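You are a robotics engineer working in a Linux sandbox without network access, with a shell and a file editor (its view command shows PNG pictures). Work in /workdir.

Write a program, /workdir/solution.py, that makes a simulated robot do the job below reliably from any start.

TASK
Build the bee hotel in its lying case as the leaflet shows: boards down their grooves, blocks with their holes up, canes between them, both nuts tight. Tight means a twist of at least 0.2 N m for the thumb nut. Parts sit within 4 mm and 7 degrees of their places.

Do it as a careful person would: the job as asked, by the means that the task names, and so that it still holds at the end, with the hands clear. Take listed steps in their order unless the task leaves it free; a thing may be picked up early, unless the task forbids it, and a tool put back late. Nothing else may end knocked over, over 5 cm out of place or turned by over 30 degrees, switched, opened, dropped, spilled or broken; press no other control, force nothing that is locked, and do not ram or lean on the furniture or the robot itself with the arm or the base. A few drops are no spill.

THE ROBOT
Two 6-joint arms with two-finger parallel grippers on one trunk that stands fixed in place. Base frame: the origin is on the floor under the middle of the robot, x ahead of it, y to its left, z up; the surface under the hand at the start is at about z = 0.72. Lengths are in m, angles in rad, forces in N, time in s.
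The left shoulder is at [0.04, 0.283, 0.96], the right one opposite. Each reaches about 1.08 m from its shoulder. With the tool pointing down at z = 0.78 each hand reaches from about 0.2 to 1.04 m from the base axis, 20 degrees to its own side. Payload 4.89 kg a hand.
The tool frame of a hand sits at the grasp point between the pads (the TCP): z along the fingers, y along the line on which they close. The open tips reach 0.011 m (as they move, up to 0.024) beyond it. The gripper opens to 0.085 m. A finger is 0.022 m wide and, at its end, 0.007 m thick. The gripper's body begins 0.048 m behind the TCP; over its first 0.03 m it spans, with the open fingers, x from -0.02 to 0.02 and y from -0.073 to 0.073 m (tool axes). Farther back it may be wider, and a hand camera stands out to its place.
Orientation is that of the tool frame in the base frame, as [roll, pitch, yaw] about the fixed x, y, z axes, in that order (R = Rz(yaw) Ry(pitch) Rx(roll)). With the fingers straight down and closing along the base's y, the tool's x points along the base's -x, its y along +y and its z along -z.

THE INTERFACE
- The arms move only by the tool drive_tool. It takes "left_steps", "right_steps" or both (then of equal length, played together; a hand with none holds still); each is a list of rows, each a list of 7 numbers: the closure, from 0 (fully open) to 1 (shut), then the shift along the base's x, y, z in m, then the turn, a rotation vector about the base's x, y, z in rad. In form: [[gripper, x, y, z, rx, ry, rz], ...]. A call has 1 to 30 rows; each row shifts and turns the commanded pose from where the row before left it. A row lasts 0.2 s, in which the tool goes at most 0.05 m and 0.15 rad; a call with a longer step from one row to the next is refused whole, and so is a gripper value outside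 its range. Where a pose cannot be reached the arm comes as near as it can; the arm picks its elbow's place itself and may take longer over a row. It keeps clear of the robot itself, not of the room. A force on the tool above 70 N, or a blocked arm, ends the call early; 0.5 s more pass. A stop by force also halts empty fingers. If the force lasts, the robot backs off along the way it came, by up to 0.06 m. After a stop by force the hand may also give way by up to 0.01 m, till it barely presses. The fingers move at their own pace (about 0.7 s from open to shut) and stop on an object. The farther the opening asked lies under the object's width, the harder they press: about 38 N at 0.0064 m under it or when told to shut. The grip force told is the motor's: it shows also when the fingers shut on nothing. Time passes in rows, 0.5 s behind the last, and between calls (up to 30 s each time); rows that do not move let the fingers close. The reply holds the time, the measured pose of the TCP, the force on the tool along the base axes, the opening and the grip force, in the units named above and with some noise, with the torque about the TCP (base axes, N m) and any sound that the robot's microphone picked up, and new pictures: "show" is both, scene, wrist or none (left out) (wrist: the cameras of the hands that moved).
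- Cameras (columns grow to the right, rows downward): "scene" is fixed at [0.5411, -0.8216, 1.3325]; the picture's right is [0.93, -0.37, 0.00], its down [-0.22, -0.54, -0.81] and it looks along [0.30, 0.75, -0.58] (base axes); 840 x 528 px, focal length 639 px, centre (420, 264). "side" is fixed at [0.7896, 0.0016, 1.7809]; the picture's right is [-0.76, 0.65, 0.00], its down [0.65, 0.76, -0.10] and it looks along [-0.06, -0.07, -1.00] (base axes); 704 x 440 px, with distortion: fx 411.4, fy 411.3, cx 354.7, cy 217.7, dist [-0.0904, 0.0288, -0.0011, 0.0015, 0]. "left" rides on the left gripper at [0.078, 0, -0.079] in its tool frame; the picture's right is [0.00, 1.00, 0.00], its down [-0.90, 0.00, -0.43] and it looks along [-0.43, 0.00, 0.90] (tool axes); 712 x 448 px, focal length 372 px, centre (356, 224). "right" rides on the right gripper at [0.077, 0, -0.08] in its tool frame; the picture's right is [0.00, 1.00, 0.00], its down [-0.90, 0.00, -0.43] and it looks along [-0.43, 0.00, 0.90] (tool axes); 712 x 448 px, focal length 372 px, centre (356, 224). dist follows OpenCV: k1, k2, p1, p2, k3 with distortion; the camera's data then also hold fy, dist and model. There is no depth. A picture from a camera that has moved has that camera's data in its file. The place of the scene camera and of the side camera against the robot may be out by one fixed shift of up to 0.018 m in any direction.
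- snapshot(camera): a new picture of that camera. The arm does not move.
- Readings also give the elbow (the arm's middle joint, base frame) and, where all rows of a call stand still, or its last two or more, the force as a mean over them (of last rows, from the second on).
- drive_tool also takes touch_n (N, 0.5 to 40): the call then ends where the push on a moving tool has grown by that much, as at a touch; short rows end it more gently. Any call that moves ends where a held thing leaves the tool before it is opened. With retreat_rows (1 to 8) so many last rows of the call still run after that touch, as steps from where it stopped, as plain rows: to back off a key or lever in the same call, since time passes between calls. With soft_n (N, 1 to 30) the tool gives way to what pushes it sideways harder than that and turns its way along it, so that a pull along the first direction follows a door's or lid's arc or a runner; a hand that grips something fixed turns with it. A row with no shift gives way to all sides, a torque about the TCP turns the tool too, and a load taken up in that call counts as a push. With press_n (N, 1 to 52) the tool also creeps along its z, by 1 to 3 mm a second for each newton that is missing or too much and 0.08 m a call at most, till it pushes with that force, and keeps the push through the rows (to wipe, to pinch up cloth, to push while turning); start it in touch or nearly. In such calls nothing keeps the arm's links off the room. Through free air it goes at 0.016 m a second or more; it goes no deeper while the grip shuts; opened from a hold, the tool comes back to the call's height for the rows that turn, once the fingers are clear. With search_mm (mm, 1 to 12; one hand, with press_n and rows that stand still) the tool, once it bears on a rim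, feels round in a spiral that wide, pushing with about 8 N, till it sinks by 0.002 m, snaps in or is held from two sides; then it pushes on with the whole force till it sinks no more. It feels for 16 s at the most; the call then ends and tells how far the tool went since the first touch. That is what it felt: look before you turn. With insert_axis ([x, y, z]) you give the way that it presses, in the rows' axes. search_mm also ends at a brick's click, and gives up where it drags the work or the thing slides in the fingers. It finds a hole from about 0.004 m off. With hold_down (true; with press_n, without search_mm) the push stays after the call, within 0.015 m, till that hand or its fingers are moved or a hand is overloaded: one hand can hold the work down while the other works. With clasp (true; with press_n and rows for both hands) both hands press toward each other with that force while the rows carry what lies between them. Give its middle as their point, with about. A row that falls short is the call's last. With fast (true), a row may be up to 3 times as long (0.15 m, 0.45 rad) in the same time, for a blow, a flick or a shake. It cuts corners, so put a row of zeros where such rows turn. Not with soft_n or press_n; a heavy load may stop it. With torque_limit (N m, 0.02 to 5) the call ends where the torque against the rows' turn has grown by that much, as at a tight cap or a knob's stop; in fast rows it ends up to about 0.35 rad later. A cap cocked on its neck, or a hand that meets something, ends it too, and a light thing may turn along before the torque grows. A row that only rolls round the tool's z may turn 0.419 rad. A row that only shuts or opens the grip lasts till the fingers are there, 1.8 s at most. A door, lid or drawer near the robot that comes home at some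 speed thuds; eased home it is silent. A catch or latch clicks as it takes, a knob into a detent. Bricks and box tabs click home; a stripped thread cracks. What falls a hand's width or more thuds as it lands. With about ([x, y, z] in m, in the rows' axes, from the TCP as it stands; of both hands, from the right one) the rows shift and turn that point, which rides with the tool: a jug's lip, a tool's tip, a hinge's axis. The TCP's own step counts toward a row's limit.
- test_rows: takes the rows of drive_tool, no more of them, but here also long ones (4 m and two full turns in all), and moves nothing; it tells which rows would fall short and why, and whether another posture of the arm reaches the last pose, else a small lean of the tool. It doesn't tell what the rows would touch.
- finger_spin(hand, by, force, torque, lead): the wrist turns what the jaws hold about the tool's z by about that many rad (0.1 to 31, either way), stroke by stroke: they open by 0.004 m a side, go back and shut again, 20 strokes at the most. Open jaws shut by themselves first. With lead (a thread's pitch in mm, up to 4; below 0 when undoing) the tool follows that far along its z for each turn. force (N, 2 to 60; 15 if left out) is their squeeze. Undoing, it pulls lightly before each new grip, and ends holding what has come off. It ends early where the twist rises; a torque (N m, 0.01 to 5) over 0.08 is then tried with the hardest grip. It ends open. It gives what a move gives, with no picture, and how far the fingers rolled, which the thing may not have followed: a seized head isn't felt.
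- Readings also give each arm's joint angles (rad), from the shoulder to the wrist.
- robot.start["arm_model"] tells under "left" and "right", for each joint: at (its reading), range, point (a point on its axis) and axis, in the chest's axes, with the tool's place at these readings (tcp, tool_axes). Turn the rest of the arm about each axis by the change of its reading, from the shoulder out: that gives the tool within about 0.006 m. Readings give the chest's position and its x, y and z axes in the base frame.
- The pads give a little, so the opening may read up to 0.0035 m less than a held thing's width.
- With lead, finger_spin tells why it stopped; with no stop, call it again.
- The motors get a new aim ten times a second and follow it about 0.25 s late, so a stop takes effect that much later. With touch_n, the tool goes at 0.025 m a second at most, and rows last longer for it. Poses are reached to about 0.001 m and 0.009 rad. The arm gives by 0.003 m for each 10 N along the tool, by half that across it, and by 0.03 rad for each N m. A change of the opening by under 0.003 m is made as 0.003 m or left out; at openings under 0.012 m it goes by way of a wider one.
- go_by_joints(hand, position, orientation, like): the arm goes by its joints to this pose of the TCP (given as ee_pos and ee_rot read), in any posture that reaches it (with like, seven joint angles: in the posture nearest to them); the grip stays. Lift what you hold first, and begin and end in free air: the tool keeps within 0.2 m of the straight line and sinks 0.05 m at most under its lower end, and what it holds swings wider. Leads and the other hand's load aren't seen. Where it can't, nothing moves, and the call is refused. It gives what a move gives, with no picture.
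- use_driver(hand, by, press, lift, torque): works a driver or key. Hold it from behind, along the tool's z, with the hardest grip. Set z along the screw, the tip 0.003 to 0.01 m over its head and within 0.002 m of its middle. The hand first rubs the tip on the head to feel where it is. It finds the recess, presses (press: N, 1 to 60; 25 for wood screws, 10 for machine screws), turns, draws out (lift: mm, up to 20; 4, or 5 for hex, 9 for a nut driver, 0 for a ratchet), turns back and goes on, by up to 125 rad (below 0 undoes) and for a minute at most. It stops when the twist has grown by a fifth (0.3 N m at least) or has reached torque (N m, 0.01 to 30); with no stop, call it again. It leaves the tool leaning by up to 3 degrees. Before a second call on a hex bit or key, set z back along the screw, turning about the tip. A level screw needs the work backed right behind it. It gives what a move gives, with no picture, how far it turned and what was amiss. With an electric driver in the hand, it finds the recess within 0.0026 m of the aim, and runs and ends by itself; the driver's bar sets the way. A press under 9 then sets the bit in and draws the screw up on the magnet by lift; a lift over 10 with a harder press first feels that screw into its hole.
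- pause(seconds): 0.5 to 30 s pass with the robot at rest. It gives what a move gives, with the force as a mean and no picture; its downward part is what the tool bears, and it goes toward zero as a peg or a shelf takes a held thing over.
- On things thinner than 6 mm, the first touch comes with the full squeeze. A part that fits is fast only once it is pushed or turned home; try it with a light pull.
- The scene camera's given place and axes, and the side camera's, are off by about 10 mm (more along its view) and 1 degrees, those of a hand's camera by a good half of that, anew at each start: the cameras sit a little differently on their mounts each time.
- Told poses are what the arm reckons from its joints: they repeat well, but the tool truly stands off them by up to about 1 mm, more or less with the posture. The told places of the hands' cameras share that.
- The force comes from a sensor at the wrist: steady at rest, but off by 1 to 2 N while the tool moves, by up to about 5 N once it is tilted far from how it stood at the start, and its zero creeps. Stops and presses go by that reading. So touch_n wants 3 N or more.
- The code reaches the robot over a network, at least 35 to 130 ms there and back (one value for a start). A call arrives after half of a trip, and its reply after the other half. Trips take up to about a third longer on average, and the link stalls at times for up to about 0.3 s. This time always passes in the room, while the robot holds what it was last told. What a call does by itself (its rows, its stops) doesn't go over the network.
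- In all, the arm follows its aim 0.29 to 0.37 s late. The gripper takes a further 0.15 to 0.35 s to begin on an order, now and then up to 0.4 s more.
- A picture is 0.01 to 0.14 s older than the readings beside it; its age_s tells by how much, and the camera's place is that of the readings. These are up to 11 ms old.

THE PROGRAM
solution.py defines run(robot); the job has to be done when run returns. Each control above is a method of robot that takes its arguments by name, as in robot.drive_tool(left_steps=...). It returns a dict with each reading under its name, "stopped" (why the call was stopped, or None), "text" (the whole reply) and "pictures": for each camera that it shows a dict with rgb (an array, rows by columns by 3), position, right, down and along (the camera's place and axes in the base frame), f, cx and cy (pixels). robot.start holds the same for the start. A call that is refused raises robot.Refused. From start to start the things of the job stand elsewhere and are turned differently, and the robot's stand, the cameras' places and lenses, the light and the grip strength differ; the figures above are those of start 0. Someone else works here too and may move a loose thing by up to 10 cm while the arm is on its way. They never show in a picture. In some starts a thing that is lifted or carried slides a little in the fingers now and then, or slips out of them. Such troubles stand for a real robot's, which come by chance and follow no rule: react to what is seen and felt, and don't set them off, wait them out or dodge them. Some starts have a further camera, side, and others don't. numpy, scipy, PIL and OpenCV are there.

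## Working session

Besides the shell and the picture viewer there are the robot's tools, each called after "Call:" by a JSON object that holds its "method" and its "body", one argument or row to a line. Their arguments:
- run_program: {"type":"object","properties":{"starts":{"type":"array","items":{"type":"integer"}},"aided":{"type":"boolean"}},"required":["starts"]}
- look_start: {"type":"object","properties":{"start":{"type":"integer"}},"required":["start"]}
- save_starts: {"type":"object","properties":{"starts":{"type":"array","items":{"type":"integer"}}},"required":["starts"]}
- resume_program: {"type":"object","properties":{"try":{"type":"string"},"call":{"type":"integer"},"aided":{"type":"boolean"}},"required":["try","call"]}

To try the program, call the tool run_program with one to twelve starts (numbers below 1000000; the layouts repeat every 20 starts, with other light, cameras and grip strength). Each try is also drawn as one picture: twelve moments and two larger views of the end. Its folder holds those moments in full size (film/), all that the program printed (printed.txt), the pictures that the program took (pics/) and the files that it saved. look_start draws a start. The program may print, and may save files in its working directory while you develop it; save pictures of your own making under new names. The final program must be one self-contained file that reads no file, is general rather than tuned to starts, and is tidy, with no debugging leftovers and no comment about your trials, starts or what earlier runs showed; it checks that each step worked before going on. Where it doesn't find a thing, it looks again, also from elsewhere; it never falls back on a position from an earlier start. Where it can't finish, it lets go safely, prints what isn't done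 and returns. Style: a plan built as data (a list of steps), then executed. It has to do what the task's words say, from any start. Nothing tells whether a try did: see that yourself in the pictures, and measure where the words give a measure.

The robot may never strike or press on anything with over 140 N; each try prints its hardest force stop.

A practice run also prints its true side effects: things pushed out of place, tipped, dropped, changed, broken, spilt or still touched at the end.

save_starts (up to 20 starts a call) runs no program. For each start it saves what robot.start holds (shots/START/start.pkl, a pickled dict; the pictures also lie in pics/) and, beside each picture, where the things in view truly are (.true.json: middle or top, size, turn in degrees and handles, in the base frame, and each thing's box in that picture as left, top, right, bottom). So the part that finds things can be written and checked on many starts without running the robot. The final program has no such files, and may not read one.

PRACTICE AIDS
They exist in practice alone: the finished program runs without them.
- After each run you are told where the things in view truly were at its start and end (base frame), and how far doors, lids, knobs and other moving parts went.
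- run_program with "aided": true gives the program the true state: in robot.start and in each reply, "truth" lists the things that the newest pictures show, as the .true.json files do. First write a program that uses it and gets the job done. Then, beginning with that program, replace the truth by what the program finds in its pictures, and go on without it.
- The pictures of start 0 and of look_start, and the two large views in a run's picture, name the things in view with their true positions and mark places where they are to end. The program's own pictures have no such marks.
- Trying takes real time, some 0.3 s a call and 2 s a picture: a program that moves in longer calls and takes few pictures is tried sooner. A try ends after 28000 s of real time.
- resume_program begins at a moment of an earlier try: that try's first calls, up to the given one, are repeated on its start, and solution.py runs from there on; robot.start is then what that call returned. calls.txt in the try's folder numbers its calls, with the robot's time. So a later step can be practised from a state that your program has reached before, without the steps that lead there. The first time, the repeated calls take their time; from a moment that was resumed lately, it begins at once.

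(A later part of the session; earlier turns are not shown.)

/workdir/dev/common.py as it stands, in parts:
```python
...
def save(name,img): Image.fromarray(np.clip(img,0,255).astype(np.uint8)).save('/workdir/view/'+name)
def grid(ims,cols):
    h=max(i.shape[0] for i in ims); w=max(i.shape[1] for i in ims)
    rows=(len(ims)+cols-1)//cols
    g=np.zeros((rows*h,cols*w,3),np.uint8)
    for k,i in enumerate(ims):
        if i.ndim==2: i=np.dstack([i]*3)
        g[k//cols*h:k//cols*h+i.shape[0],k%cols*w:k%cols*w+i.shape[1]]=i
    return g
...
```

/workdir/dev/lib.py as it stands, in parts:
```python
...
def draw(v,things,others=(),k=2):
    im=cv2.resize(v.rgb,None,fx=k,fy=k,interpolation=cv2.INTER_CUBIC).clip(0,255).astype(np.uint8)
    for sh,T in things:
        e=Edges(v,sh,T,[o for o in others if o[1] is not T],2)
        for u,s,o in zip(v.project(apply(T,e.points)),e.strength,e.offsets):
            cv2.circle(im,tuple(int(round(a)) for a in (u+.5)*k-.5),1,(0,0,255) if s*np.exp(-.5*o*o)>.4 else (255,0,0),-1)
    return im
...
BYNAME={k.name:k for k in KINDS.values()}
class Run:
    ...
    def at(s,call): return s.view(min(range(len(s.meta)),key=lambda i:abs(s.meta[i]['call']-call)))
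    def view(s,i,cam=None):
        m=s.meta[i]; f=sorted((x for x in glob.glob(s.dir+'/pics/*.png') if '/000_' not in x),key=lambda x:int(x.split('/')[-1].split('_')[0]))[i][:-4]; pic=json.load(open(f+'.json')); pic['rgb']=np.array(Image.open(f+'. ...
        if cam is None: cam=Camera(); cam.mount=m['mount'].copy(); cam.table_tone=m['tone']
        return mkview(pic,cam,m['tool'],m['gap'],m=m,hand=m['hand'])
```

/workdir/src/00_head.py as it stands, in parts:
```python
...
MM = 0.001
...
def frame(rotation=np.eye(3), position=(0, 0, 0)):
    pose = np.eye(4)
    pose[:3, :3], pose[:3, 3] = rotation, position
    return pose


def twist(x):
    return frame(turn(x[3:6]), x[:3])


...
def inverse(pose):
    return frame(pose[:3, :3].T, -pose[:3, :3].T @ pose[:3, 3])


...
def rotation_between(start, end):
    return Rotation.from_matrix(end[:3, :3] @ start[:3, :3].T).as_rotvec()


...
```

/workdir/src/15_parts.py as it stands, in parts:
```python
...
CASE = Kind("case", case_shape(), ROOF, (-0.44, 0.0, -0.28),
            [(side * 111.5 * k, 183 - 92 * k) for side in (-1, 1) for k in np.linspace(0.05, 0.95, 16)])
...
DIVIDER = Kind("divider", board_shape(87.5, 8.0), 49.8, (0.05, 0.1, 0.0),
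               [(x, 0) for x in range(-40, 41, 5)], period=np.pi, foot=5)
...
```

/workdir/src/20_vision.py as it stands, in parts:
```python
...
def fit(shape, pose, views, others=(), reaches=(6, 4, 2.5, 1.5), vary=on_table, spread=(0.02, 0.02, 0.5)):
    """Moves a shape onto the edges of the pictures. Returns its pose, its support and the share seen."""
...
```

Call:
{"method": "run_program", "body": {
  "starts": [6,21,33,54,29,38]
}}

```text
start 6: the program ran to its end; ended at 1013 s after 640 calls; force stops 0; side effects: bh nut1 is still touched; picture: runs/011_start6/film.png
truly, at the start (base frame, m): hotel case middle [0.805, -0.048, 0.754], turned -96.0 degrees; grooved shelf middle [0.888, 0.223, 0.75], turned -95.0 degrees; divider middle [0.846, 0.287, 0.75], turned -95.0 degrees; divider middle [0.835, 0.168, 0.75], turned -95.0 degrees; timber block middle [0.766, -0.253, 0.752], turned -60.0 degrees; timber block middle [0.822, -0.366, 0.752], turned -94.0 degrees; clay block middle [0.917, -0.219, 0.752], turned -87.0 degrees; clay block middle [0.891, -0.329, 0.752], turned -107.0 degrees; bamboo cane middle [0.609, 0.013, 0.753], turned -54.0 degrees; bamboo cane middle [0.668, 0.126, 0.753], turned -76.0 degrees; bamboo cane middle [0.777, 0.138, 0.753], turned 136.0 degrees; bamboo cane middle [0.648, 0.223, 0.753], turned 153.0 degrees; bamboo cane middle [0.598, 0.251, 0.753], turned -102.0 degrees; bamboo cane middle [0.701, 0.238, 0.753], turned -85.0 degrees; yellow gable middle [0.632, -0.276, 0.733], turned 46.0 degrees; thumb nut middle [0.762, 0.315, 0.732], turned -9.0 degrees
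truly, at the end (base frame, m): hotel case middle [0.795, -0.041, 0.754], turned -96.0 degrees; grooved shelf middle [0.791, -0.039, 0.753], turned -96.0 degrees; divider middle [0.749, -0.005, 0.753], turned 174.0 degrees; divider middle [0.743, -0.065, 0.753], turned 174.0 degrees; timber block middle [0.732, 0.027, 0.76], turned -96.0 degrees; timber block middle [0.758, -0.095, 0.76], turned -96.0 degrees; clay block middle [0.771, 0.022, 0.76], turned -96.0 degrees; clay block middle [0.719, -0.092, 0.76], turned -96.0 degrees; bamboo cane middle [0.744, -0.048, 0.761], turned -58.0 degrees; bamboo cane middle [0.747, -0.022, 0.761], turned -63.0 degrees; bamboo cane middle [0.77, -0.051, 0.761], turned 66.0 degrees; bamboo cane middle [0.717, -0.045, 0.761], turned 73.0 degrees; bamboo cane middle [0.72, -0.02, 0.761], turned -177.0 degrees; bamboo cane middle [0.772, -0.025, 0.761], turned -145.0 degrees; yellow gable middle [0.838, -0.045, 0.783], turned -96.0 degrees; thumb nut middle [0.731, 0.273, 0.732], turned -68.0 degrees
left divider: the left divider does not go in
left divider: the left divider does not go in
gable: the gable does not go in
left nut: the left hand did not get there (stopped in row 4 (left hand): the held thing left the tool; the commanded pose is now the measured one)
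left nut: the nut is not where it was
troubles [136, 222, 567, 614, 626]

start 21: the program ran to its end; ended at 722 s after 466 calls; force stops 0; side effects: bh nut1 is still touched; picture: runs/011_start21/film.png
truly, at the start (base frame, m): hotel case middle [0.849, -0.111, 0.754], turned -93.0 degrees; grooved shelf middle [1.008, 0.155, 0.75], turned -86.0 degrees; divider middle [0.956, 0.211, 0.75], turned -86.0 degrees; divider middle [0.964, 0.092, 0.75], turned -86.0 degrees; timber block middle [0.839, -0.304, 0.752], turned 57.0 degrees; timber block middle [0.851, -0.401, 0.752], turned -123.0 degrees; clay block middle [0.932, -0.31, 0.752], turned 4.0 degrees; clay block middle [0.931, -0.423, 0.752], turned -105.0 degrees; bamboo cane middle [0.697, 0.034, 0.753], turned -123.0 degrees; bamboo cane middle [0.785, 0.07, 0.753], turned -97.0 degrees; bamboo cane middle [0.622, 0.03, 0.753], turned -74.0 degrees; bamboo cane middle [0.872, 0.17, 0.753], turned 16.0 degrees; bamboo cane middle [0.77, 0.143, 0.753], turned -73.0 degrees; bamboo cane middle [0.69, 0.159, 0.753], turned -110.0 degrees; yellow gable middle [0.639, -0.413, 0.733], turned 122.0 degrees; thumb nut middle [0.949, 0.31, 0.732], turned -91.0 degrees
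truly, at the end (base frame, m): hotel case middle [0.846, -0.109, 0.754], turned -93.0 degrees; grooved shelf middle [0.842, -0.108, 0.753], turned -93.0 degrees; divider middle [0.799, -0.076, 0.753], turned -3.0 degrees; divider middle [0.795, -0.137, 0.753], turned -3.0 degrees; timber block middle [0.78, -0.045, 0.76], turned 87.0 degrees; timber block middle [0.814, -0.166, 0.76], turned -93.0 degrees; clay block middle [0.82, -0.048, 0.76], turned 87.0 degrees; clay block middle [0.774, -0.164, 0.76], turned -93.0 degrees; bamboo cane middle [0.822, -0.12, 0.761], turned -82.0 degrees; bamboo cane middle [0.822, -0.094, 0.761], turned -48.0 degrees; bamboo cane middle [0.796, -0.119, 0.761], turned -94.0 degrees; bamboo cane middle [0.771, -0.093, 0.761], turned -56.0 degrees; bamboo cane middle [0.797, -0.094, 0.761], turned -58.0 degrees; bamboo cane middle [0.769, -0.119, 0.761], turned 179.0 degrees; yellow gable middle [0.888, -0.111, 0.783], turned -93.0 degrees; thumb nut middle [0.949, 0.31, 0.732], turned -91.0 degrees
gable: the gable does not go in
troubles [410]

start 33: the program ran to its end; ended at 660 s after 367 calls; force stops 0; side effects: none; picture: runs/011_start33/film.png
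truly, at the start (base frame, m): hotel case middle [0.849, -0.105, 0.754], turned -77.0 degrees; grooved shelf middle [0.948, 0.17, 0.75], turned -101.0 degrees; divider middle [0.912, 0.237, 0.75], turned -101.0 degrees; divider middle [0.89, 0.119, 0.75], turned -101.0 degrees; timber block middle [0.847, -0.283, 0.752], turned -90.0 degrees; timber block middle [0.792, -0.394, 0.752], turned -93.0 degrees; clay block middle [0.921, -0.307, 0.752], turned -91.0 degrees; clay block middle [0.98, -0.328, 0.752], turned -79.0 degrees; bamboo cane middle [0.675, 0.065, 0.753], turned -90.0 degrees; bamboo cane middle [0.745, 0.089, 0.753], turned 59.0 degrees; bamboo cane middle [0.643, 0.108, 0.753], turned -79.0 degrees; bamboo cane middle [0.799, 0.065, 0.753], turned 135.0 degrees; bamboo cane middle [0.804, 0.141, 0.753], turned 97.0 degrees; bamboo cane middle [0.761, 0.236, 0.753], turned 155.0 degrees; yellow gable middle [0.926, -0.512, 0.733], turned -157.0 degrees; thumb nut middle [0.781, 0.314, 0.732], turned -122.0 degrees
truly, at the end (base frame, m): hotel case middle [0.848, -0.107, 0.754], turned -76.0 degrees; grooved shelf middle [0.844, -0.108, 0.753], turned -76.0 degrees; divider middle [0.792, -0.09, 0.753], turned 14.0 degrees; divider middle [0.807, -0.148, 0.753], turned -167.0 degrees; timber block middle [0.765, -0.065, 0.76], turned -76.0 degrees; timber block middle [0.832, -0.172, 0.76], turned -76.0 degrees; clay block middle [0.804, -0.056, 0.76], turned -76.0 degrees; clay block middle [0.98, -0.328, 0.752], turned -79.0 degrees; bamboo cane middle [0.675, 0.065, 0.753], turned -90.0 degrees; bamboo cane middle [0.745, 0.089, 0.753], turned 59.0 degrees; bamboo cane middle [0.643, 0.108, 0.753], turned -79.0 degrees; bamboo cane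 middle [0.799, 0.065, 0.753], turned 135.0 degrees; bamboo cane middle [0.804, 0.141, 0.753], turned 97.0 degrees; bamboo cane middle [0.761, 0.236, 0.753], turned 155.0 degrees; yellow gable middle [0.926, -0.512, 0.733], turned -157.0 degrees; thumb nut middle [0.781, 0.314, 0.732], turned -122.0 degrees
right divider: the right divider does not go in
upper timber block: the right hand did not get there (stopped in row 2 (right hand): the held thing left the tool; the commanded pose is now the measured one)
upper timber block: the timber block is not where it was
lower clay block: no clay block is to be seen
lower clay block: no clay block is to be seen
lower clay block: no clay block is to be seen
lower clay block: no clay block is to be seen
lower clay block: no clay block is to be seen
troubles [171, 231, 239, 311, 325, 339, 353, 367]

start 54: the program ran to its end; ended at 675 s after 417 calls; force stops 0; side effects: bh nut1 is still touched; picture: runs/011_start54/film.png
truly, at the start (base frame, m): hotel case middle [0.768, -0.175, 0.754], turned -179.0 degrees; grooved shelf middle [0.939, 0.109, 0.75], turned -88.0 degrees; divider middle [0.889, 0.167, 0.75], turned -88.0 degrees; divider middle [0.892, 0.047, 0.75], turned -88.0 degrees; timber block middle [0.841, -0.364, 0.752], turned -100.0 degrees; timber block middle [0.855, -0.469, 0.752], turned -87.0 degrees; clay block middle [0.925, -0.327, 0.752], turned -90.0 degrees; clay block middle [0.946, -0.4, 0.752], turned -90.0 degrees; bamboo cane middle [0.71, -0.028, 0.753], turned -58.0 degrees; bamboo cane middle [0.76, 0.045, 0.753], turned -95.0 degrees; bamboo cane middle [0.705, 0.11, 0.753], turned -120.0 degrees; bamboo cane middle [0.811, -0.017, 0.753], turned -95.0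 degrees; bamboo cane middle [0.653, 0.073, 0.753], turned -80.0 degrees; bamboo cane middle [0.828, 0.141, 0.753], turned 68.0 degrees; yellow gable middle [0.651, -0.383, 0.733], turned 127.0 degrees; thumb nut middle [0.758, 0.26, 0.732], turned -91.0 degrees
truly, at the end (base frame, m): hotel case middle [0.768, -0.173, 0.754], turned -179.0 degrees; grooved shelf middle [0.767, -0.169, 0.753], turned -179.0 degrees; divider middle [0.797, -0.122, 0.753], turned -89.0 degrees; divider middle [0.736, -0.125, 0.753], turned 91.0 degrees; timber block middle [0.826, -0.102, 0.76], turned 1.0 degrees; timber block middle [0.707, -0.143, 0.76], turned 2.0 degrees; clay block middle [0.826, -0.141, 0.76], turned 1.0 degrees; clay block middle [0.706, -0.105, 0.76], turned 1.0 degrees; bamboo cane middle [0.754, -0.124, 0.761], turned -59.0 degrees; bamboo cane middle [0.754, -0.151, 0.761], turned -106.0 degrees; bamboo cane middle [0.78, -0.149, 0.761], turned -130.0 degrees; bamboo cane middle [0.779, -0.122, 0.761], turned -34.0 degrees; bamboo cane middle [0.752, -0.098, 0.761], turned -93.0 degrees; bamboo cane middle [0.779, -0.096, 0.761], turned 52.0 degrees; yellow gable middle [0.769, -0.215, 0.783], turned -179.0 degrees; thumb nut middle [0.758, 0.26, 0.732], turned -91.0 degrees
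troubles None

start 29: the program ran to its end; ended at 47 s after 23 calls; force stops 0; side effects: none; picture: runs/011_start29/film.png
truly, at the start (base frame, m): hotel case middle [0.754, -0.165, 0.754], turned -100.0 degrees; grooved shelf middle [0.913, 0.1, 0.75], turned -101.0 degrees; divider middle [0.877, 0.168, 0.75], turned -101.0 degrees; divider middle [0.854, 0.05, 0.75], turned -101.0 degrees; timber block middle [0.766, -0.352, 0.752], turned -63.0 degrees; timber block middle [0.799, -0.46, 0.752], turned -95.0 degrees; clay block middle [0.914, -0.31, 0.752], turned -79.0 degrees; clay block middle [0.918, -0.428, 0.752], turned -107.0 degrees; bamboo cane middle [0.598, -0.011, 0.753], turned 135.0 degrees; bamboo cane middle [0.736, 0.012, 0.753], turned -83.0 degrees; bamboo cane middle [0.656, 0.059, 0.753], turned -87.0 degrees; bamboo cane middle [0.707, 0.058, 0.753], turned -111.0 degrees; bamboo cane middle [0.657, 0.016, 0.753], turned -91.0 degrees; bamboo cane middle [0.762, 0.074, 0.753], turned 87.0 degrees; yellow gable middle [0.69, -0.49, 0.733], turned -107.0 degrees; thumb nut middle [0.695, 0.248, 0.732], turned -59.0 degrees
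truly, at the end (base frame, m): hotel case middle [0.754, -0.165, 0.754], turned -100.0 degrees; grooved shelf middle [0.913, 0.1, 0.75], turned -101.0 degrees; divider middle [0.877, 0.168, 0.75], turned -101.0 degrees; divider middle [0.854, 0.05, 0.75], turned -101.0 degrees; timber block middle [0.766, -0.352, 0.752], turned -63.0 degrees; timber block middle [0.799, -0.46, 0.752], turned -95.0 degrees; clay block middle [0.914, -0.31, 0.752], turned -79.0 degrees; clay block middle [0.918, -0.428, 0.752], turned -107.0 degrees; bamboo cane middle [0.598, -0.011, 0.753], turned 135.0 degrees; bamboo cane middle [0.736, 0.012, 0.753], turned -83.0 degrees; bamboo cane middle [0.656, 0.059, 0.753], turned -87.0 degrees; bamboo cane middle [0.707, 0.058, 0.753], turned -111.0 degrees; bamboo cane middle [0.657, 0.016, 0.753], turned -91.0 degrees; bamboo cane middle [0.762, 0.074, 0.753], turned 87.0 degrees; yellow gable middle [0.69, -0.49, 0.733], turned -107.0 degrees; thumb nut middle [0.695, 0.248, 0.732], turned -59.0 degrees
Traceback (most recent call last):
  File "solution.py", line 1399, in run
    try: _run(_Robot(robot))
         ~~~~^^^^^^^^^^^^^^^
  File "solution.py", line 1319, in run
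    builder.get_bearings()
    ~~~~~~~~~~~~~~~~~~~~^^
  File "solution.py", line 1373, in g
    try: r = f(s, *a, **k)
             ~^^^^^^^^^^^^
  File "solution.py", line 1107, in get_bearings
    raise Trouble(f"the {arm.name} camera is not calibrated")
<run_path>.Trouble: the right camera is not calibrated

troubles [23]

start 38: the program ran to its end; ended at 1012 s after 667 calls; force stops 0; side effects: bh nut0 is still touched; picture: runs/011_start38/film.png
truly, at the start (base frame, m): hotel case middle [0.689, -0.054, 0.754], turned -97.0 degrees; grooved shelf middle [0.84, 0.23, 0.75], turned -93.0 degrees; divider middle [0.796, 0.293, 0.75], turned -93.0 degrees; divider middle [0.789, 0.173, 0.75], turned -93.0 degrees; timber block middle [0.732, -0.247, 0.752], turned -89.0 degrees; timber block middle [0.733, -0.33, 0.752], turned -57.0 degrees; clay block middle [0.841, -0.258, 0.752], turned -110.0 degrees; clay block middle [0.825, -0.371, 0.752], turned 86.0 degrees; bamboo cane middle [0.662, 0.129, 0.753], turned 80.0 degrees; bamboo cane middle [0.842, 0.033, 0.753], turned -118.0 degrees; bamboo cane middle [0.587, 0.153, 0.753], turned -122.0 degrees; bamboo cane middle [0.718, 0.149, 0.753], turned -127.0 degrees; bamboo cane middle [0.67, 0.19, 0.753], turned -82.0 degrees; bamboo cane middle [0.683, 0.244, 0.753], turned -99.0 degrees; yellow gable middle [0.504, -0.322, 0.733], turned 93.0 degrees; thumb nut middle [0.657, 0.303, 0.732], turned 115.0 degrees
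truly, at the end (base frame, m): hotel case middle [0.688, -0.054, 0.754], turned -97.0 degrees; grooved shelf middle [0.684, -0.054, 0.753], turned -97.0 degrees; divider middle [0.643, -0.019, 0.753], turned 173.0 degrees; divider middle [0.635, -0.078, 0.753], turned -7.0 degrees; timber block middle [0.651, -0.11, 0.76], turned -96.0 degrees; timber block middle [0.626, 0.013, 0.76], turned -97.0 degrees; clay block middle [0.665, 0.008, 0.76], turned -97.0 degrees; clay block middle [0.612, -0.105, 0.76], turned 84.0 degrees; bamboo cane middle [0.639, -0.036, 0.761], turned 95.0 degrees; bamboo cane middle [0.637, -0.061, 0.761], turned -135.0 degrees; bamboo cane middle [0.611, -0.058, 0.761], turned 168.0 degrees; bamboo cane middle [0.664, -0.064, 0.761], turned 157.0 degrees; bamboo cane middle [0.667, -0.038, 0.761], turned -139.0 degrees; bamboo cane middle [0.615, -0.033, 0.761], turned 155.0 degrees; yellow gable middle [0.73, -0.059, 0.783], turned -97.0 degrees; thumb nut middle [0.713, -0.015, 0.807], turned 93.0 degrees
gable: the gable does not go in
gable: the gable does not go in
gable: the gable does not go in
gable: the gable does not go in
left nut: the nut is not between the fingers
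troubles [397, 462, 526, 591, 650]
```

```bash
cd /workdir; cat > dev/lg <<'E'
#!/bin/bash
# lg RUN START FROM TO [width]
awk -F'[][]' -v a=$3 -v b=$4 '{split($2,x," "); if (x[1]>=a && x[1]<=b) print}' /workdir/runs/$1_start$2/log.txt | sed -E 's/stopped in row ([0-9]+) \((left|right) hand\):/@\1/; s/; the commanded pose is now the measured one//; s/ cpu [0-9.]+$//; s/^\[ */[/; s/  +/ /g' | grep -v " look " | cut -c1-${5:-190}
E
chmod +x dev/lg; dev/lg 011 6 608 630; echo; dev/lg 011 33 225 240 230; grep get_bear runs/011_start33/log.txt
```

```text
[608 959.5] l n8 to5 (762.1 315.6 759.6) e (0.2 -0.8 0.2) (-4 3 3) F (0.7 0.9 -0.4) Mz 0.01 g41.7/0 
[609 959.5] track nut True q0.82 (761.6 316.4 720.0)(0 0 69)
[610 961.9] l n7 (761.9 316.4 759.5) e (0.3 -0.0 0.1) (-4 3 3) F (0.7 0.8 -0.4) Mz 0.01 g41.7/0 
[611 961.9] track nut True q0.82 (761.5 316.5 720.0)(0 0 69)
[612 964.3] l n1 (761.9 316.4 759.6) e (0.0 0.0 0.1) (-2 1 1) F (0.8 0.7 -0.3) Mz 0.01 g25.2/41 
[613 964.3] feel_out hand (0.4 0.0 0.2)(0 -3 0) case q0.94 (706.5 -29.9 719.9)(0 -0 -1677) part (-350.0 17.6 0.0)(-5 -3 1750)
[614 966.1] l n4 (762.0 316.4 789.3) e (0.1 0.0 -0.3) (-1 1 1) F (0.7 1.0 -1.1) Mz 0.01 g14.1/0 part (-350.0 18.0 29.8)(-3 -3 1749) @4 the held thing left the tool
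[614 966.1] TROUBLE fetch the left hand did not get there (@4 the held thing left the tool)
[615 967.7] l n4 (761.9 316.5 819.1) e (-0.1 0.1 -0.2) (-0 0 -0) F (0.8 0.3 -1.2) Mz 0.00 g16.8/0 part (-350.1 17.9 59.6)(-3 -3 1749) 
[616 968.7] l n1 (761.7 316.6 847.3) e (-0.2 0.1 0.2) (-0 0 -0) F (0.9 0.7 -0.9) Mz -0.01 g16.8/0 part (-350.2 17.7 87.8)(-3 -3 1749) 
[617 971.3] l n9 (591.0 29.5 847.0) e (0.7 -0.3 -0.3) (-0 -1 5) F (0.4 0.9 -0.5) Mz 0.01 g16.8/0 part (-46.9 -121.5 87.5)(1 -1 1159) 
[618 975.5] l n17 to5 (590.8 28.8 772.1) e (0.5 -1.0 0.5) (-2 -0 -4) F (0.3 0.5 -0.2) Mz 0.02 g16.8/0 part (-46.2 -121.6 12.6)(-1 -2 1150) 
[619 979.4] l n16 to3 (590.5 30.9 753.0) e (0.2 1.1 -0.6) (-2 -0 -4) F (0.8 0.4 0.0) Mz 0.03 g16.8/0 part (-48.2 -122.2 -6.5)(-1 -2 1150) 
[620 980.8] l n1 (590.5 30.9 753.0) e (0.0 0.0 0.0) (-1 -0 -2) F (0.9 0.2 0.1) Mz 0.02 g31.5/0 
[621 982.4] l n4 (590.8 31.0 782.4) e (0.3 0.1 -0.6) (-0 -0 -1) F (0.8 0.8 -1.0) Mz -0.01 g31.5/0 
[622 983.5] l n2 (590.5 31.0 837.3) e (-0.3 0.0 0.2) (-1 -2 -0) F (0.4 0.6 -1.0) Mz -0.01 g31.5/0 
[622 983.5] set_down done
[623 984.6] l n1 (590.4 31.0 837.4) e (-0.1 0.0 0.1) (-1 -1 -0) F (0.4 0.7 -0.9) Mz -0.01 g37.5/0 
[624 987.4] l n9 (380.5 269.9 999.7) e (0.5 -0.1 -0.3) (-2 -4 6) F (1.2 0.5 -1.0) Mz 0.01 g37.5/0 
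[625 991.5] r n17 (589.7 30.3 846.9) e (-0.3 0.3 -0.2) (-1 -5 -4) F (0.1 -0.7 -0.1) Mz 0.01 g55.5/0 
[626 991.5] take_stock nut 
[626 991.5] track nut False q0.00 (590.0 30.0 720.0)(0 0 524)
[626 991.5] TROUBLE grasp the nut is not where it was
[627 996.0] r n17 (882.3 -416.4 847.6) e (0.5 -0.2 0.5) (3 -3 1) F (0.4 -0.4 0.1) Mz 0.00 g55.5/0 
[628 996.0] track nut True q0.77 (881.9 -416.6 720.0)(0 0 -240)
[629 998.0] r n5 (882.7 -417.1 786.9) e (0.8 -0.5 -0.5) (-0 5 1) F (0.0 -0.1 0.0) Mz -0.01 g41.7/0 
[630 1000.3] r n8 to5 (882.3 -415.8 759.2) e (0.4 0.8 -0.2) (0 7 1) F (-0.3 -0.4 0.3) Mz 0.01 g41.7/0 

[225 392.2] r n4 (792.0 -393.2 821.3) e (0.2 -0.6 0.6) (0 -2 -0) F (0.0 -1.0 0.8) Mz 0.00 g64.8/0 
[226 394.6] r n8 to5 (791.8 -392.0 792.2) e (0.0 0.6 -0.5) (0 -2 -0) F (0.0 -1.0 0.7) Mz 0.01 g64.8/0 
[227 394.6] track timber block True q0.69 (791.9 -392.7 720.0)(-0 -0 -1615)
[228 396.1] r n1 (791.8 -392.0 792.4) e (0.0 0.0 0.2) (1 -1 -0) F (-0.1 -1.0 0.7) Mz 0.01 g49.6/23 
[229 396.1] feel_out hand (-0.2 0.0 -0.3)(0 2 -0) case q0.84 (760.9 -126.3 720.0)(-0 -0 -1339) part (266.2 -31.3 -0.0)(-0 1 -287)
[230 397.8] r n4 (791.5 -392.0 822.4) e (-0.3 0.0 0.0) (-0 -0 -0) F (-0.3 -0.6 -0.4) Mz -0.03 g49.6/23 part (265.6 -31.2 30.0)(0 1 -288) 
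[231 399.1] r n2 (791.5 -392.1 875.8) e (0.0 -0.1 -0.1) (-0 -0 -0) F (-0.2 0.0 0.0) Mz -0.02 g39.6/0 part (265.7 -31.2 83.4)(0 1 -288) @2 the held thing left the tool
[231 399.1] TROUBLE fetch the right hand did not get there (@2 the held thing left the tool)
[232 402.1] r n11 (590.6 -30.1 876.2) e (0.7 -0.0 0.3) (-2 -4 -0) F (-0.1 -1.3 0.5) Mz 0.01 g39.6/0 part (-132.7 -143.2 83.8)(3 -3 291) 
[233 406.1] r n16 to5 (590.4 -29.6 804.2) e (0.5 0.5 -0.2) (2 -1 -0) F (-0.2 -1.1 0.9) Mz 0.00 g39.6/0 part (-133.5 -143.4 11.8)(2 1 291) 
[234 409.8] r n15 to3 (590.6 -29.8 785.8) e (0.7 0.3 -0.6) (-0 -3 -0) F (0.2 -0.8 0.3) Mz 0.01 g39.6/0 part (-133.1 -143.2 -6.6)(2 -1 291) 
[235 411.2] r n1 (590.5 -29.7 785.8) e (-0.1 0.1 0.0) (-2 4 -0) F (-0.8 -1.1 0.7) Mz 0.01 g54.8/0 
[236 412.7] r n4 (590.2 -29.9 816.0) e (-0.3 -0.2 0.2) (-1 2 -0) F (-0.4 -0.6 0.8) Mz -0.03 g54.8/0 
[237 413.7] r n1 (590.2 -29.9 833.7) e (0.0 0.0 -0.0) (-1 1 -0) F (-0.2 -0.5 0.2) Mz -0.02 g54.8/0 
[237 413.7] set_down done
[238 415.4] r n5 (590.0 -29.9 876.0) e (-0.0 0.1 -0.2) (-2 1 -0) F (-0.1 -0.7 0.1) Mz -0.02 g78.8/0 
[239 415.4] take_stock timber block 
[239 415.4] track timber block False q0.00 (590.0 -30.0 720.0)(0 0 -1047)
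[239 415.4] TROUBLE grasp the timber block is not where it was
[240 419.1] r n12 (449.4 -450.2 999.7) e (-0.6 -0.2 -0.3) (2 -2 4) F (-0.8 -1.1 0.1) Mz -0.02 g78.8/0 
[  42   82.6] get_bearings sides (-640.0 425.0) mounts (6.5 0.2 -5.6 10.7 -5.3 0.5) (0.8 -0.3 0.9 -2.2 6.0 5.7) clay block(923 -306)0.74 timber block(792 -393)0.67 timber block(847 -282)0.63 cane(745 88)0.83 cane(806 139)0.83 cane(675 64)0.82 cane(764 235)0.82 cane(644 106)0.81 cane(801 63)0.76 gable(918 -491)0.80 nut(782 314)0.83 nut(938 -395)0.66 shelf(950 168)0.89 divider(892 118)0.92 divider(914 237)0.84 cpu 64.0
```

```bash
cd /workdir; dev/lg 011 6 78 104 175
```

```text
[78 167.4] l n2 (846.2 295.0 851.7) e (0.0 -0.2 0.2) (-0 2 -0) F (-0.2 0.4 -0.4) Mz -0.01 g8.1/42 part (-337.8 96.9 79.8)(-3 5 3141) 
[78 167.4] fetch ==== left divider: left lean 0
[79 171.2] l n15 (764.9 -13.5 852.3) e (-0.2 -0.0 0.4) (1 -2 0) F (0.2 0.6 0.0) Mz -0.01 g8.1/42 part (-30.0 39.4 80.4)(3 -1 1571) 
[80 171.2] feel_out hand (1.0 0.0 0.1)(0 2 0) case q0.90 (715.4 -38.5 720.3)(0 -0 -1671) part (-29.6 39.3 80.0)(1 -1 1573)
[81 172.5] l n2 (764.8 -13.5 842.5) e (0.2 -0.2 -0.7) (1 -2 3) F (-0.3 0.4 0.2) Mz 0.00 g8.1/42 part (-29.9 39.8 70.3)(3 -0 1573) 
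[82 174.5] l n6 (764.9 -13.8 836.8) e (0.3 -0.5 0.6) (1 -2 3) F (0.3 0.1 0.4) Mz 0.02 g8.1/42 part (-29.6 39.9 64.6)(3 -0 1573) 
[83 174.5] feel_out hand (1.0 0.0 0.1)(0 2 0) case q0.89 (715.0 -38.6 720.4)(0 -0 -1672) part (-29.5 39.4 64.6)(1 -0 1575)
[84 175.6] l n1 to8 (763.2 -13.3 834.5) e (-1.1 0.2 0.2) (-2 0 -3) F (0.2 -1.0 0.3) Mz 0.07 g8.1/42 part (-30.0 38.4 62.2)(-1 -1 1568) 
[85 177.6] l n6 to5 (764.7 -12.6 826.1) e (0.4 0.9 -0.2) (-2 0 -3) F (-1.5 0.2 0.2) Mz 0.02 g8.1/42 part (-30.8 39.8 53.8)(-1 -1 1568) 
[86 179.4] l n11 to12 (764.9 -13.2 815.9) e (0.6 0.3 31.6) (1 4 -5) F (0.1 0.3 0.2) Mz -0.01 g8.1/42 part (-30.4 39.8 43.6)(-3 4 1566) @6 TOUCH
[87 181.1] l n26 to5 (765.4 -13.5 813.4) e (1.1 -0.0 36.1) (2 11 -5) F (1.2 0.1 0.2) Mz 0.01 g8.1/42 part (-30.1 40.0 41.1)(-8 9 1566) @5 TOUCH
[88 186.8] l n25 to12 (766.1 -13.6 787.6) e (1.8 -0.1 10.3) (-1 -6 4) F (0.7 0.8 0.6) Mz -0.01 g8.1/42 part (-30.0 41.6 15.2)(4 -5 1575) @25 TOUCH
[89 189.2] l n8 (764.6 -13.1 833.5) e (-1.5 0.5 -0.9) (-1 0 -0) F (0.1 0.1 -0.7) Mz -0.01 g8.1/42 part (-30.3 40.1 61.1)(3 -6 1575) 
[90 190.4] l n2 (764.4 -13.1 843.5) e (0.1 0.4 0.2) (-2 -8 4) F (-0.1 -0.3 -0.8) Mz -0.01 g8.1/42 part (-30.3 40.0 71.1)(5 -7 1575) 
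[91 192.3] l n6 (764.8 -14.2 837.1) e (0.5 -0.7 0.8) (5 -3 -5) F (-0.2 0.1 0.0) Mz 0.03 g8.1/41 part (-29.6 40.2 64.7)(7 2 1566) 
[92 192.3] feel_out hand (1.0 0.0 0.1)(0 2 0) case q0.90 (714.5 -37.8 720.3)(0 -0 -1672) part (-28.6 40.4 64.9)(6 1 1565)
[93 193.5] l n1 to8 (764.0 -12.7 835.1) e (0.2 -0.1 0.9) (-6 1 1) F (1.4 -0.1 3.1) Mz 0.01 g8.1/42 part (-29.6 39.7 62.9)(-5 -4 1572) 
[94 195.0] l n6 to5 (764.8 -12.6 834.2) e (1.0 0.0 8.0) (-4 1 1) F (0.7 -0.1 0.4) Mz 0.03 g8.1/41 part (-29.9 40.5 62.0)(-3 -3 1572) @5 TOUCH
[95 195.9] l n1 (763.3 -12.1 838.0) e (-1.5 0.5 -0.2) (-0 -1 -0) F (0.0 0.6 -0.5) Mz 0.00 g8.1/42 part (-30.3 39.0 65.8)(-2 -4 1572) 
[96 196.9] l n1 (764.7 -12.9 842.9) e (-0.4 -0.2 -0.3) (4 4 1) F (0.0 0.5 -1.1) Mz 0.00 g8.1/42 part (-30.0 40.2 70.8)(-0 6 1572) 
[97 198.8] l n6 (765.7 -12.6 835.8) e (0.6 0.1 -0.4) (4 4 1) F (0.0 0.3 -0.1) Mz 0.01 g8.1/42 part (-30.4 41.2 63.7)(-0 6 1572) 
[98 198.8] feel_out hand (1.0 0.0 0.1)(0 2 0) case q0.89 (714.2 -37.7 720.2)(0 -0 -1671) part (-30.3 40.9 64.1)(-0 5 1572)
[99 200.0] l n1 to8 (764.6 -12.7 834.9) e (-0.2 -0.1 0.8) (-0 -8 1) F (0.3 0.1 -0.1) Mz 0.01 g8.1/42 part (-29.9 41.0 62.8)(7 -6 1572) 
[100 202.0] l n6 to5 (764.8 -13.1 826.0) e (0.0 -0.5 -0.1) (-4 -1 1) F (0.2 0.3 -0.5) Mz 0.01 g8.1/42 part (-29.3 41.0 53.9)(-1 -4 1572) 
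[101 204.9] l n11 to12 (763.8 -11.3 787.3) e (0.3 1.2 3.2) (3 -3 -5) F (-2.8 1.2 8.5) Mz 0.03 g8.1/42 part (-31.4 39.8 15.2)(5 1 1566) 
[102 206.3] l n7 to5 (763.9 -11.3 787.2) e (0.4 1.2 10.1) (3 -7 -6) F (0.3 -0.1 0.4) Mz 0.01 g8.1/42 part (-31.4 40.2 15.1)(8 -3 1565) @4 TOUCH
[103 208.2] l n7 to12 (764.1 -11.5 787.4) e (0.6 1.0 10.3) (-4 -0 3) F (1.1 0.9 0.6) Mz -0.01 g8.1/42 part (-30.8 40.1 15.3)(-2 -4 1574) @6 TOUCH
[104 210.5] l n8 (763.3 -11.2 833.0) e (-0.8 0.3 -1.1) (5 12 -0) F (-0.2 0.5 -0.9) Mz -0.01 g8.1/42 part (-31.3 38.6 61.0)(-9 9 1574) 
```

```bash
cd /workdir/dev; cat > t.py <<'E'
from lib import *
R=Run('011_start6')
ims=[]
for c in (76,83,92):
    v=R.at(c); m=v.m; C=m['case']; held=v.tool@m['held'][1]
    oth=[(CASE.shape,C),(DIVIDER.shape,held)]+[(BYNAME[k].shape,C@T) for k,T in m['built'].values()]
    ims.append(draw(v,oth,oth,2)[0:896,512:912])
save('a.png',grid(ims,3))
E
python t.py; cd ..;  dev/lg 011 6 70 77 175
```

```text
[70 158.6] l n27 (847.6 292.8 851.8) e (-0.2 -1.0 0.0) (0 2 -8) F (-0.4 -0.1 -0.4) Mz -0.01 g38.1/0 
[71 158.6] track divider True q0.90 (845.8 288.9 725.0)(0 0 1474)
[72 160.4] l n4 (846.2 294.9 804.1) e (-0.2 0.0 -0.7) (0 2 -1) F (-0.4 -0.1 0.3) Mz 0.01 g24.0/0 
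[73 162.8] l n8 to5 (846.5 295.1 776.9) e (0.1 0.2 0.1) (0 2 -1) F (-0.1 0.3 0.4) Mz 0.01 g24.0/0 
[74 162.8] track divider True q0.86 (845.6 288.1 725.0)(0 0 1476)
[75 164.6] l n1 (846.5 295.1 776.9) e (0.0 0.0 0.0) (2 1 -1) F (-0.3 0.4 0.5) Mz 0.02 g8.1/42 
[76 164.6] feel_out hand (1.0 0.0 0.1)(0 2 0) case q0.92 (715.9 -38.7 720.0)(-0 0 -1669) part (-338.5 97.1 4.9)(-1 -2 3141)
[77 166.3] l n4 (846.2 295.2 806.4) e (-0.3 0.1 -0.5) (-1 0 -0) F (-0.3 0.1 -0.5) Mz -0.01 g8.1/42 part (-338.0 97.0 34.5)(-3 2 3141) 
```

View /workdir/view/a.png

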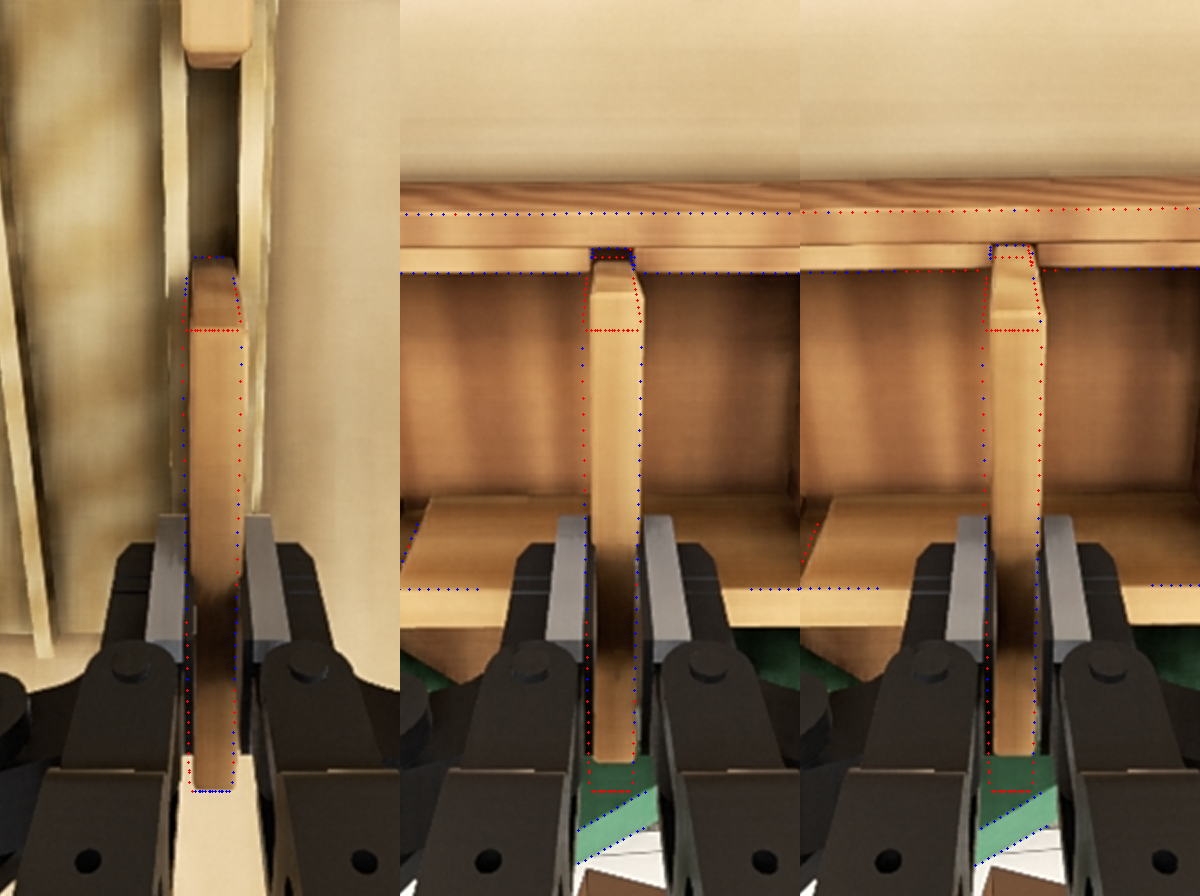

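```bash
cd /workdir/dev; cat > t7.py <<'E'
from lib import *
import sys
def inhand(v,k,H,hold,starts):
    base=v.tool
    def vary(_,x): return base@twist(x)@H
    best=None
    res=[]
    for z in starts:
        H0=frame(position=(0,0,z*MM))@H
        p,s,sh=fit(k.shape,base@H0,[v],(),(4,3,2),lambda _,x:base@twist(x)@H0,(.004,.0005,.004,.01,.05,.004)); res.append((s,p))
    s,p=max(res,key=first); D=inverse(base)@p@inverse(H)
    return np.r_[D[:3,3]*1e3,rotation_between(np.eye(4),D)*1e3],s
for name in sys.argv[1:]:
    R=Run(name); M=R.meta
    for i,m in enumerate(M[:-1]):
        if m['by']=='feel_out' and M[i-1]['by']=='grasp' and M[i+1]['by']=='feel_out':
            k=BYNAME[m['held'][0]]; H=m['held'][1]
            a,sa=inhand(R.view(i),k,H,None,[0]); b,sb=inhand(R.view(i+1),k,H,None,[0,3,6,9,12])
            f=lambda x:' '.join(f'{y:5.1f}' for y in x[:3])+' |'+' '.join(f'{y:4.0f}' for y in x[3:])
            print(name[4:],m['call'],f'{k.name[:5]:5}',f(a),f'{sa:.2f}  ->',f(b),f'{sb:.2f}','  <<<' if abs(b[2]-a[2])>2 else '')
E
(python t7.py 011_start6 011_start33 > /tmp/a.txt & python t7.py 011_start21 011_start38 011_start54 > /tmp/b.txt; wait); cat /tmp/a.txt; grep -v cane /tmp/b.txt
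```

```text
start6 54 shelf  -0.1   0.5  -0.2 |  -0   -3    2 0.84  ->  -0.1   0.4  -0.0 |  -2   -4    3 0.82 
start6 76 divid   0.2   0.9   0.4 |  16   -7    0 0.89  ->   0.7   0.7   7.5 |  -5  -45    2 0.75   <<<
start6 150 divid   0.5   0.9   0.1 |  18   -9    0 0.88  ->   0.4   0.8   0.1 |   4   -5    3 0.88 
start6 237 divid  -0.6   0.9   0.3 |   6   -5    4 0.91  ->  -0.5   0.8   0.3 |   3   -4    3 0.91 
start6 263 divid  -0.7   0.8   0.4 |   6  -11    3 0.92  ->  -0.5   0.8   0.2 |   1   -8    2 0.92 
start6 289 timbe   0.2   0.7   0.1 |  -5   -3    1 0.81  ->   0.5   0.8  -0.3 |  -6   -5   -1 0.79 
start6 311 timbe  -0.1   0.8  -0.0 |  -2    5    2 0.81  ->   0.0   0.9   0.0 |  -0    2    3 0.77 
start6 332 clay    0.2   0.9  -0.2 |   2   -4    2 0.86  ->   0.2   0.9  -0.2 |   1   -0    2 0.85 
start6 356 clay    0.1   0.9  -0.2 |   6   -1   -2 0.85  ->   0.2   1.0  -0.4 |   6    1   -1 0.86 
start6 380 cane   -1.4   0.8   0.6 |   4    7    0 0.76  ->  -0.8   1.0  -0.1 |   8    6    0 0.73 
start6 400 cane   -1.5   0.9   0.7 |   5   21    0 0.74  ->  -0.4   0.9  -0.5 |  12    2    0 0.78 
start6 421 cane   -1.0   0.9  -0.4 |  11    7    0 0.77  ->  -0.9   1.0  -0.4 |  10    7    0 0.75 
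start6 444 cane   -0.2   0.9  -0.6 |   6    2    0 0.78  ->  -0.5   1.0  -0.3 |  10    3    0 0.79 
start6 465 cane   -0.6   1.0  -0.5 |  14    5    0 0.75  ->   0.3   1.0  -2.2 |  15   20    0 0.75 
start6 487 cane   -0.8   0.8   0.0 |   2    4    0 0.78  ->  -0.3   0.9  -0.8 |   6   -0    0 0.78 
start6 513 gable   0.1  -1.2  -0.0 |  -1    1   -0 0.89  ->   0.3  -0.9   5.7 |  13   -1   -1 0.89   <<<
start6 587 gable  -0.8   0.9  -0.0 |   5   -0   -4 0.89  ->  -0.9   1.1   0.2 |   5    0   -4 0.88 
start6 633 nut    -1.0   0.2   0.7 |  -0   -1    0 0.70  ->  -0.6   0.5  -0.1 |   2    7    0 0.67 
start33 65 shelf   0.6  -0.9  -0.4 |  -6   -7    3 0.82  ->   0.6  -0.7  -0.4 |  -1   -9   -3 0.67 
start33 91 divid  -0.0  -0.3   0.5 |  12  -17    2 0.80  ->   0.4  -0.3   0.2 |   4   -6   -7 0.74 
start33 118 divid  -0.4  -0.1  -0.2 |  -5  -23    3 0.68  ->   1.7   0.1  -5.0 |  -6    9   -0 0.77   <<<
start33 187 divid  -0.2   0.6  -0.0 |   5   -5    2 0.79  ->   0.1   0.5  -0.5 |   2   -5    5 0.80 
start33 208 timbe   0.9   0.7  -0.7 |   2   -2   -1 0.69  ->   0.8   0.7  -0.8 |   5    5   -1 0.73 
start33 260 timbe   0.2   0.6  -0.5 |   1    2   -2 0.64  ->   0.4   0.7  -0.7 |   2    7   -2 0.74 
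start33 281 clay    0.5   0.7  -0.4 |   4   -4   -1 0.80  ->   0.5   0.7  -0.4 |   4    8    1 0.79 
start21 64 shelf   0.4  -0.8  -0.5 |  -3   -3    1 0.69  ->   0.4  -0.7  -0.5 |  -2   -7   -1 0.71 
start21 85 divid  -0.2  -0.5   0.9 |  -3  -16   -2 0.81  ->   0.4  -0.6  -0.1 |  -3   -4    0 0.79 
start21 106 divid  -1.0  -0.5   1.3 |  -8  -12   -2 0.84  ->  -0.6  -0.5   1.0 |  -5  -10   -2 0.81 
start21 128 timbe  -0.4   0.8  -0.5 |  -5   -0    0 0.77  ->  -0.2   0.8  -0.7 |  -4    0    0 0.77 
start21 149 timbe  -0.4   0.8  -0.4 |  -4    2    4 0.77  ->  -0.3   0.8  -0.4 |  -2    3    1 0.81 
start21 176 clay   -0.7   0.7  -0.3 | -14   -1   -1 0.85  ->  -0.7   0.7  -0.3 | -12    1    0 0.83 
start21 200 clay   -0.1   0.9  -0.2 |   2   -2   -0 0.84  ->  -0.0   0.9  -0.4 |   2   -0    0 0.82 
start21 363 gable  -0.8   0.3  -0.2 |   5   13   -2 0.30  ->  -0.0   0.1   2.4 |   4   -6   -1 0.37   <<<
start21 426 gable   0.7   0.3  -0.4 |   2   -5   -0 0.32  ->   1.0   0.5  -0.5 |  -1  -11   -1 0.37 
start21 459 nut    -0.7   0.7   0.4 |   3   -5    0 0.75  ->  -0.4   0.7   0.0 |   0   -3    0 0.71 
start38 54 shelf  -0.1  -0.7  -0.7 |   5   -6   -2 0.80  ->  -0.0  -0.8  -0.9 |  -3   -3   -3 0.76 
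start38 75 divid   1.1  -0.0  -1.8 |  17   -8    1 0.63  ->   0.4  -0.9  -1.3 |  -4   -9   -3 0.63 
start38 102 divid  -0.5  -0.7  -0.1 |   9   -5   -2 0.86  ->  -0.2  -0.8  -0.2 |   7   -6   -1 0.84 
start38 123 timbe  -0.1  -0.2   0.4 |   3    1   -2 0.73  ->   0.1  -0.2   0.0 |   6    2   -3 0.74 
start38 145 timbe   0.1  -0.2   0.2 |   1    1   -4 0.72  ->   0.2  -0.3   0.1 |   1    1   -3 0.75 
start38 166 clay    0.1  -0.4   0.6 |  -7   -1   -2 0.82  ->   0.2  -0.3   0.4 |  -6    2   -2 0.81 
start38 190 clay    0.0  -0.3   0.7 |  -7    1    1 0.85  ->   0.1  -0.3   0.6 |  -7    2    2 0.82 
start38 346 gable   0.1   1.2   0.9 |  -8    3   -0 0.67  ->   0.3   1.1   0.8 | -11    3   -2 0.68 
start38 412 gable   0.4   1.3   0.3 | -13   -3   -5 0.75  ->   0.5   1.4  -0.1 | -13    3   -0 0.90 
start38 476 gable  -0.0   0.4   0.5 | -21    4   -9 0.44  ->   0.1   1.2   0.4 | -15    1   -4 0.76 
start38 541 gable   0.4   1.7   0.1 |  -6    1   -1 0.90  ->   0.2   1.3  -0.3 | -16    9   -1 0.90 
start38 606 gable   0.1   0.8   0.4 | -15   -5  -13 0.58  ->   0.2   0.9   0.3 | -16   -3  -12 0.62 
start38 660 nut    -0.5  -0.8   0.2 |   0  -14   -0 0.80  ->  -0.2  -0.9  -0.2 |  -3   -9   -0 0.78 
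start54 69 shelf   0.4   1.0   0.6 |   1   -7   -1 0.72  ->   0.9   1.1   0.6 |  -9    8   -2 0.85 
start54 92 divid   0.3  -0.6  -0.3 |   6   10    4 0.69  ->   0.2  -0.6  -0.1 |   7   12    3 0.73 
start54 114 divid  -0.4  -0.7   0.2 |  -6   -7    7 0.83  ->  -0.4  -0.6   0.2 |   3   -5    3 0.82 
start54 136 timbe   0.0   1.2  -0.5 |   6    0   -1 0.72  ->  -0.4   1.2  -0.1 |   8    6   -0 0.81 
start54 157 timbe   0.3   1.0  -0.3 |  -7    2   -1 0.76  ->   0.3   1.0  -0.4 |  -2    2   -0 0.73 
start54 178 clay    0.2   1.1  -0.1 |   3   -3   -1 0.84  ->   0.2   1.2  -0.1 |   2    3   -1 0.85 
start54 202 clay    0.3   1.2   0.0 |   3   -2   -2 0.84  ->   0.0   1.1   0.1 |   3    7   -1 0.84 
start54 364 gable  -0.5   0.0   0.2 |  -2   -9   -0 0.32  ->  -0.2  -0.0   3.2 |   4   -1    0 0.41   <<<
start54 410 nut     0.1   0.4  -0.1 |  -9  -18    0 0.58  ->  -0.1   0.6   0.3 |  -5  -14    0 0.61 
```

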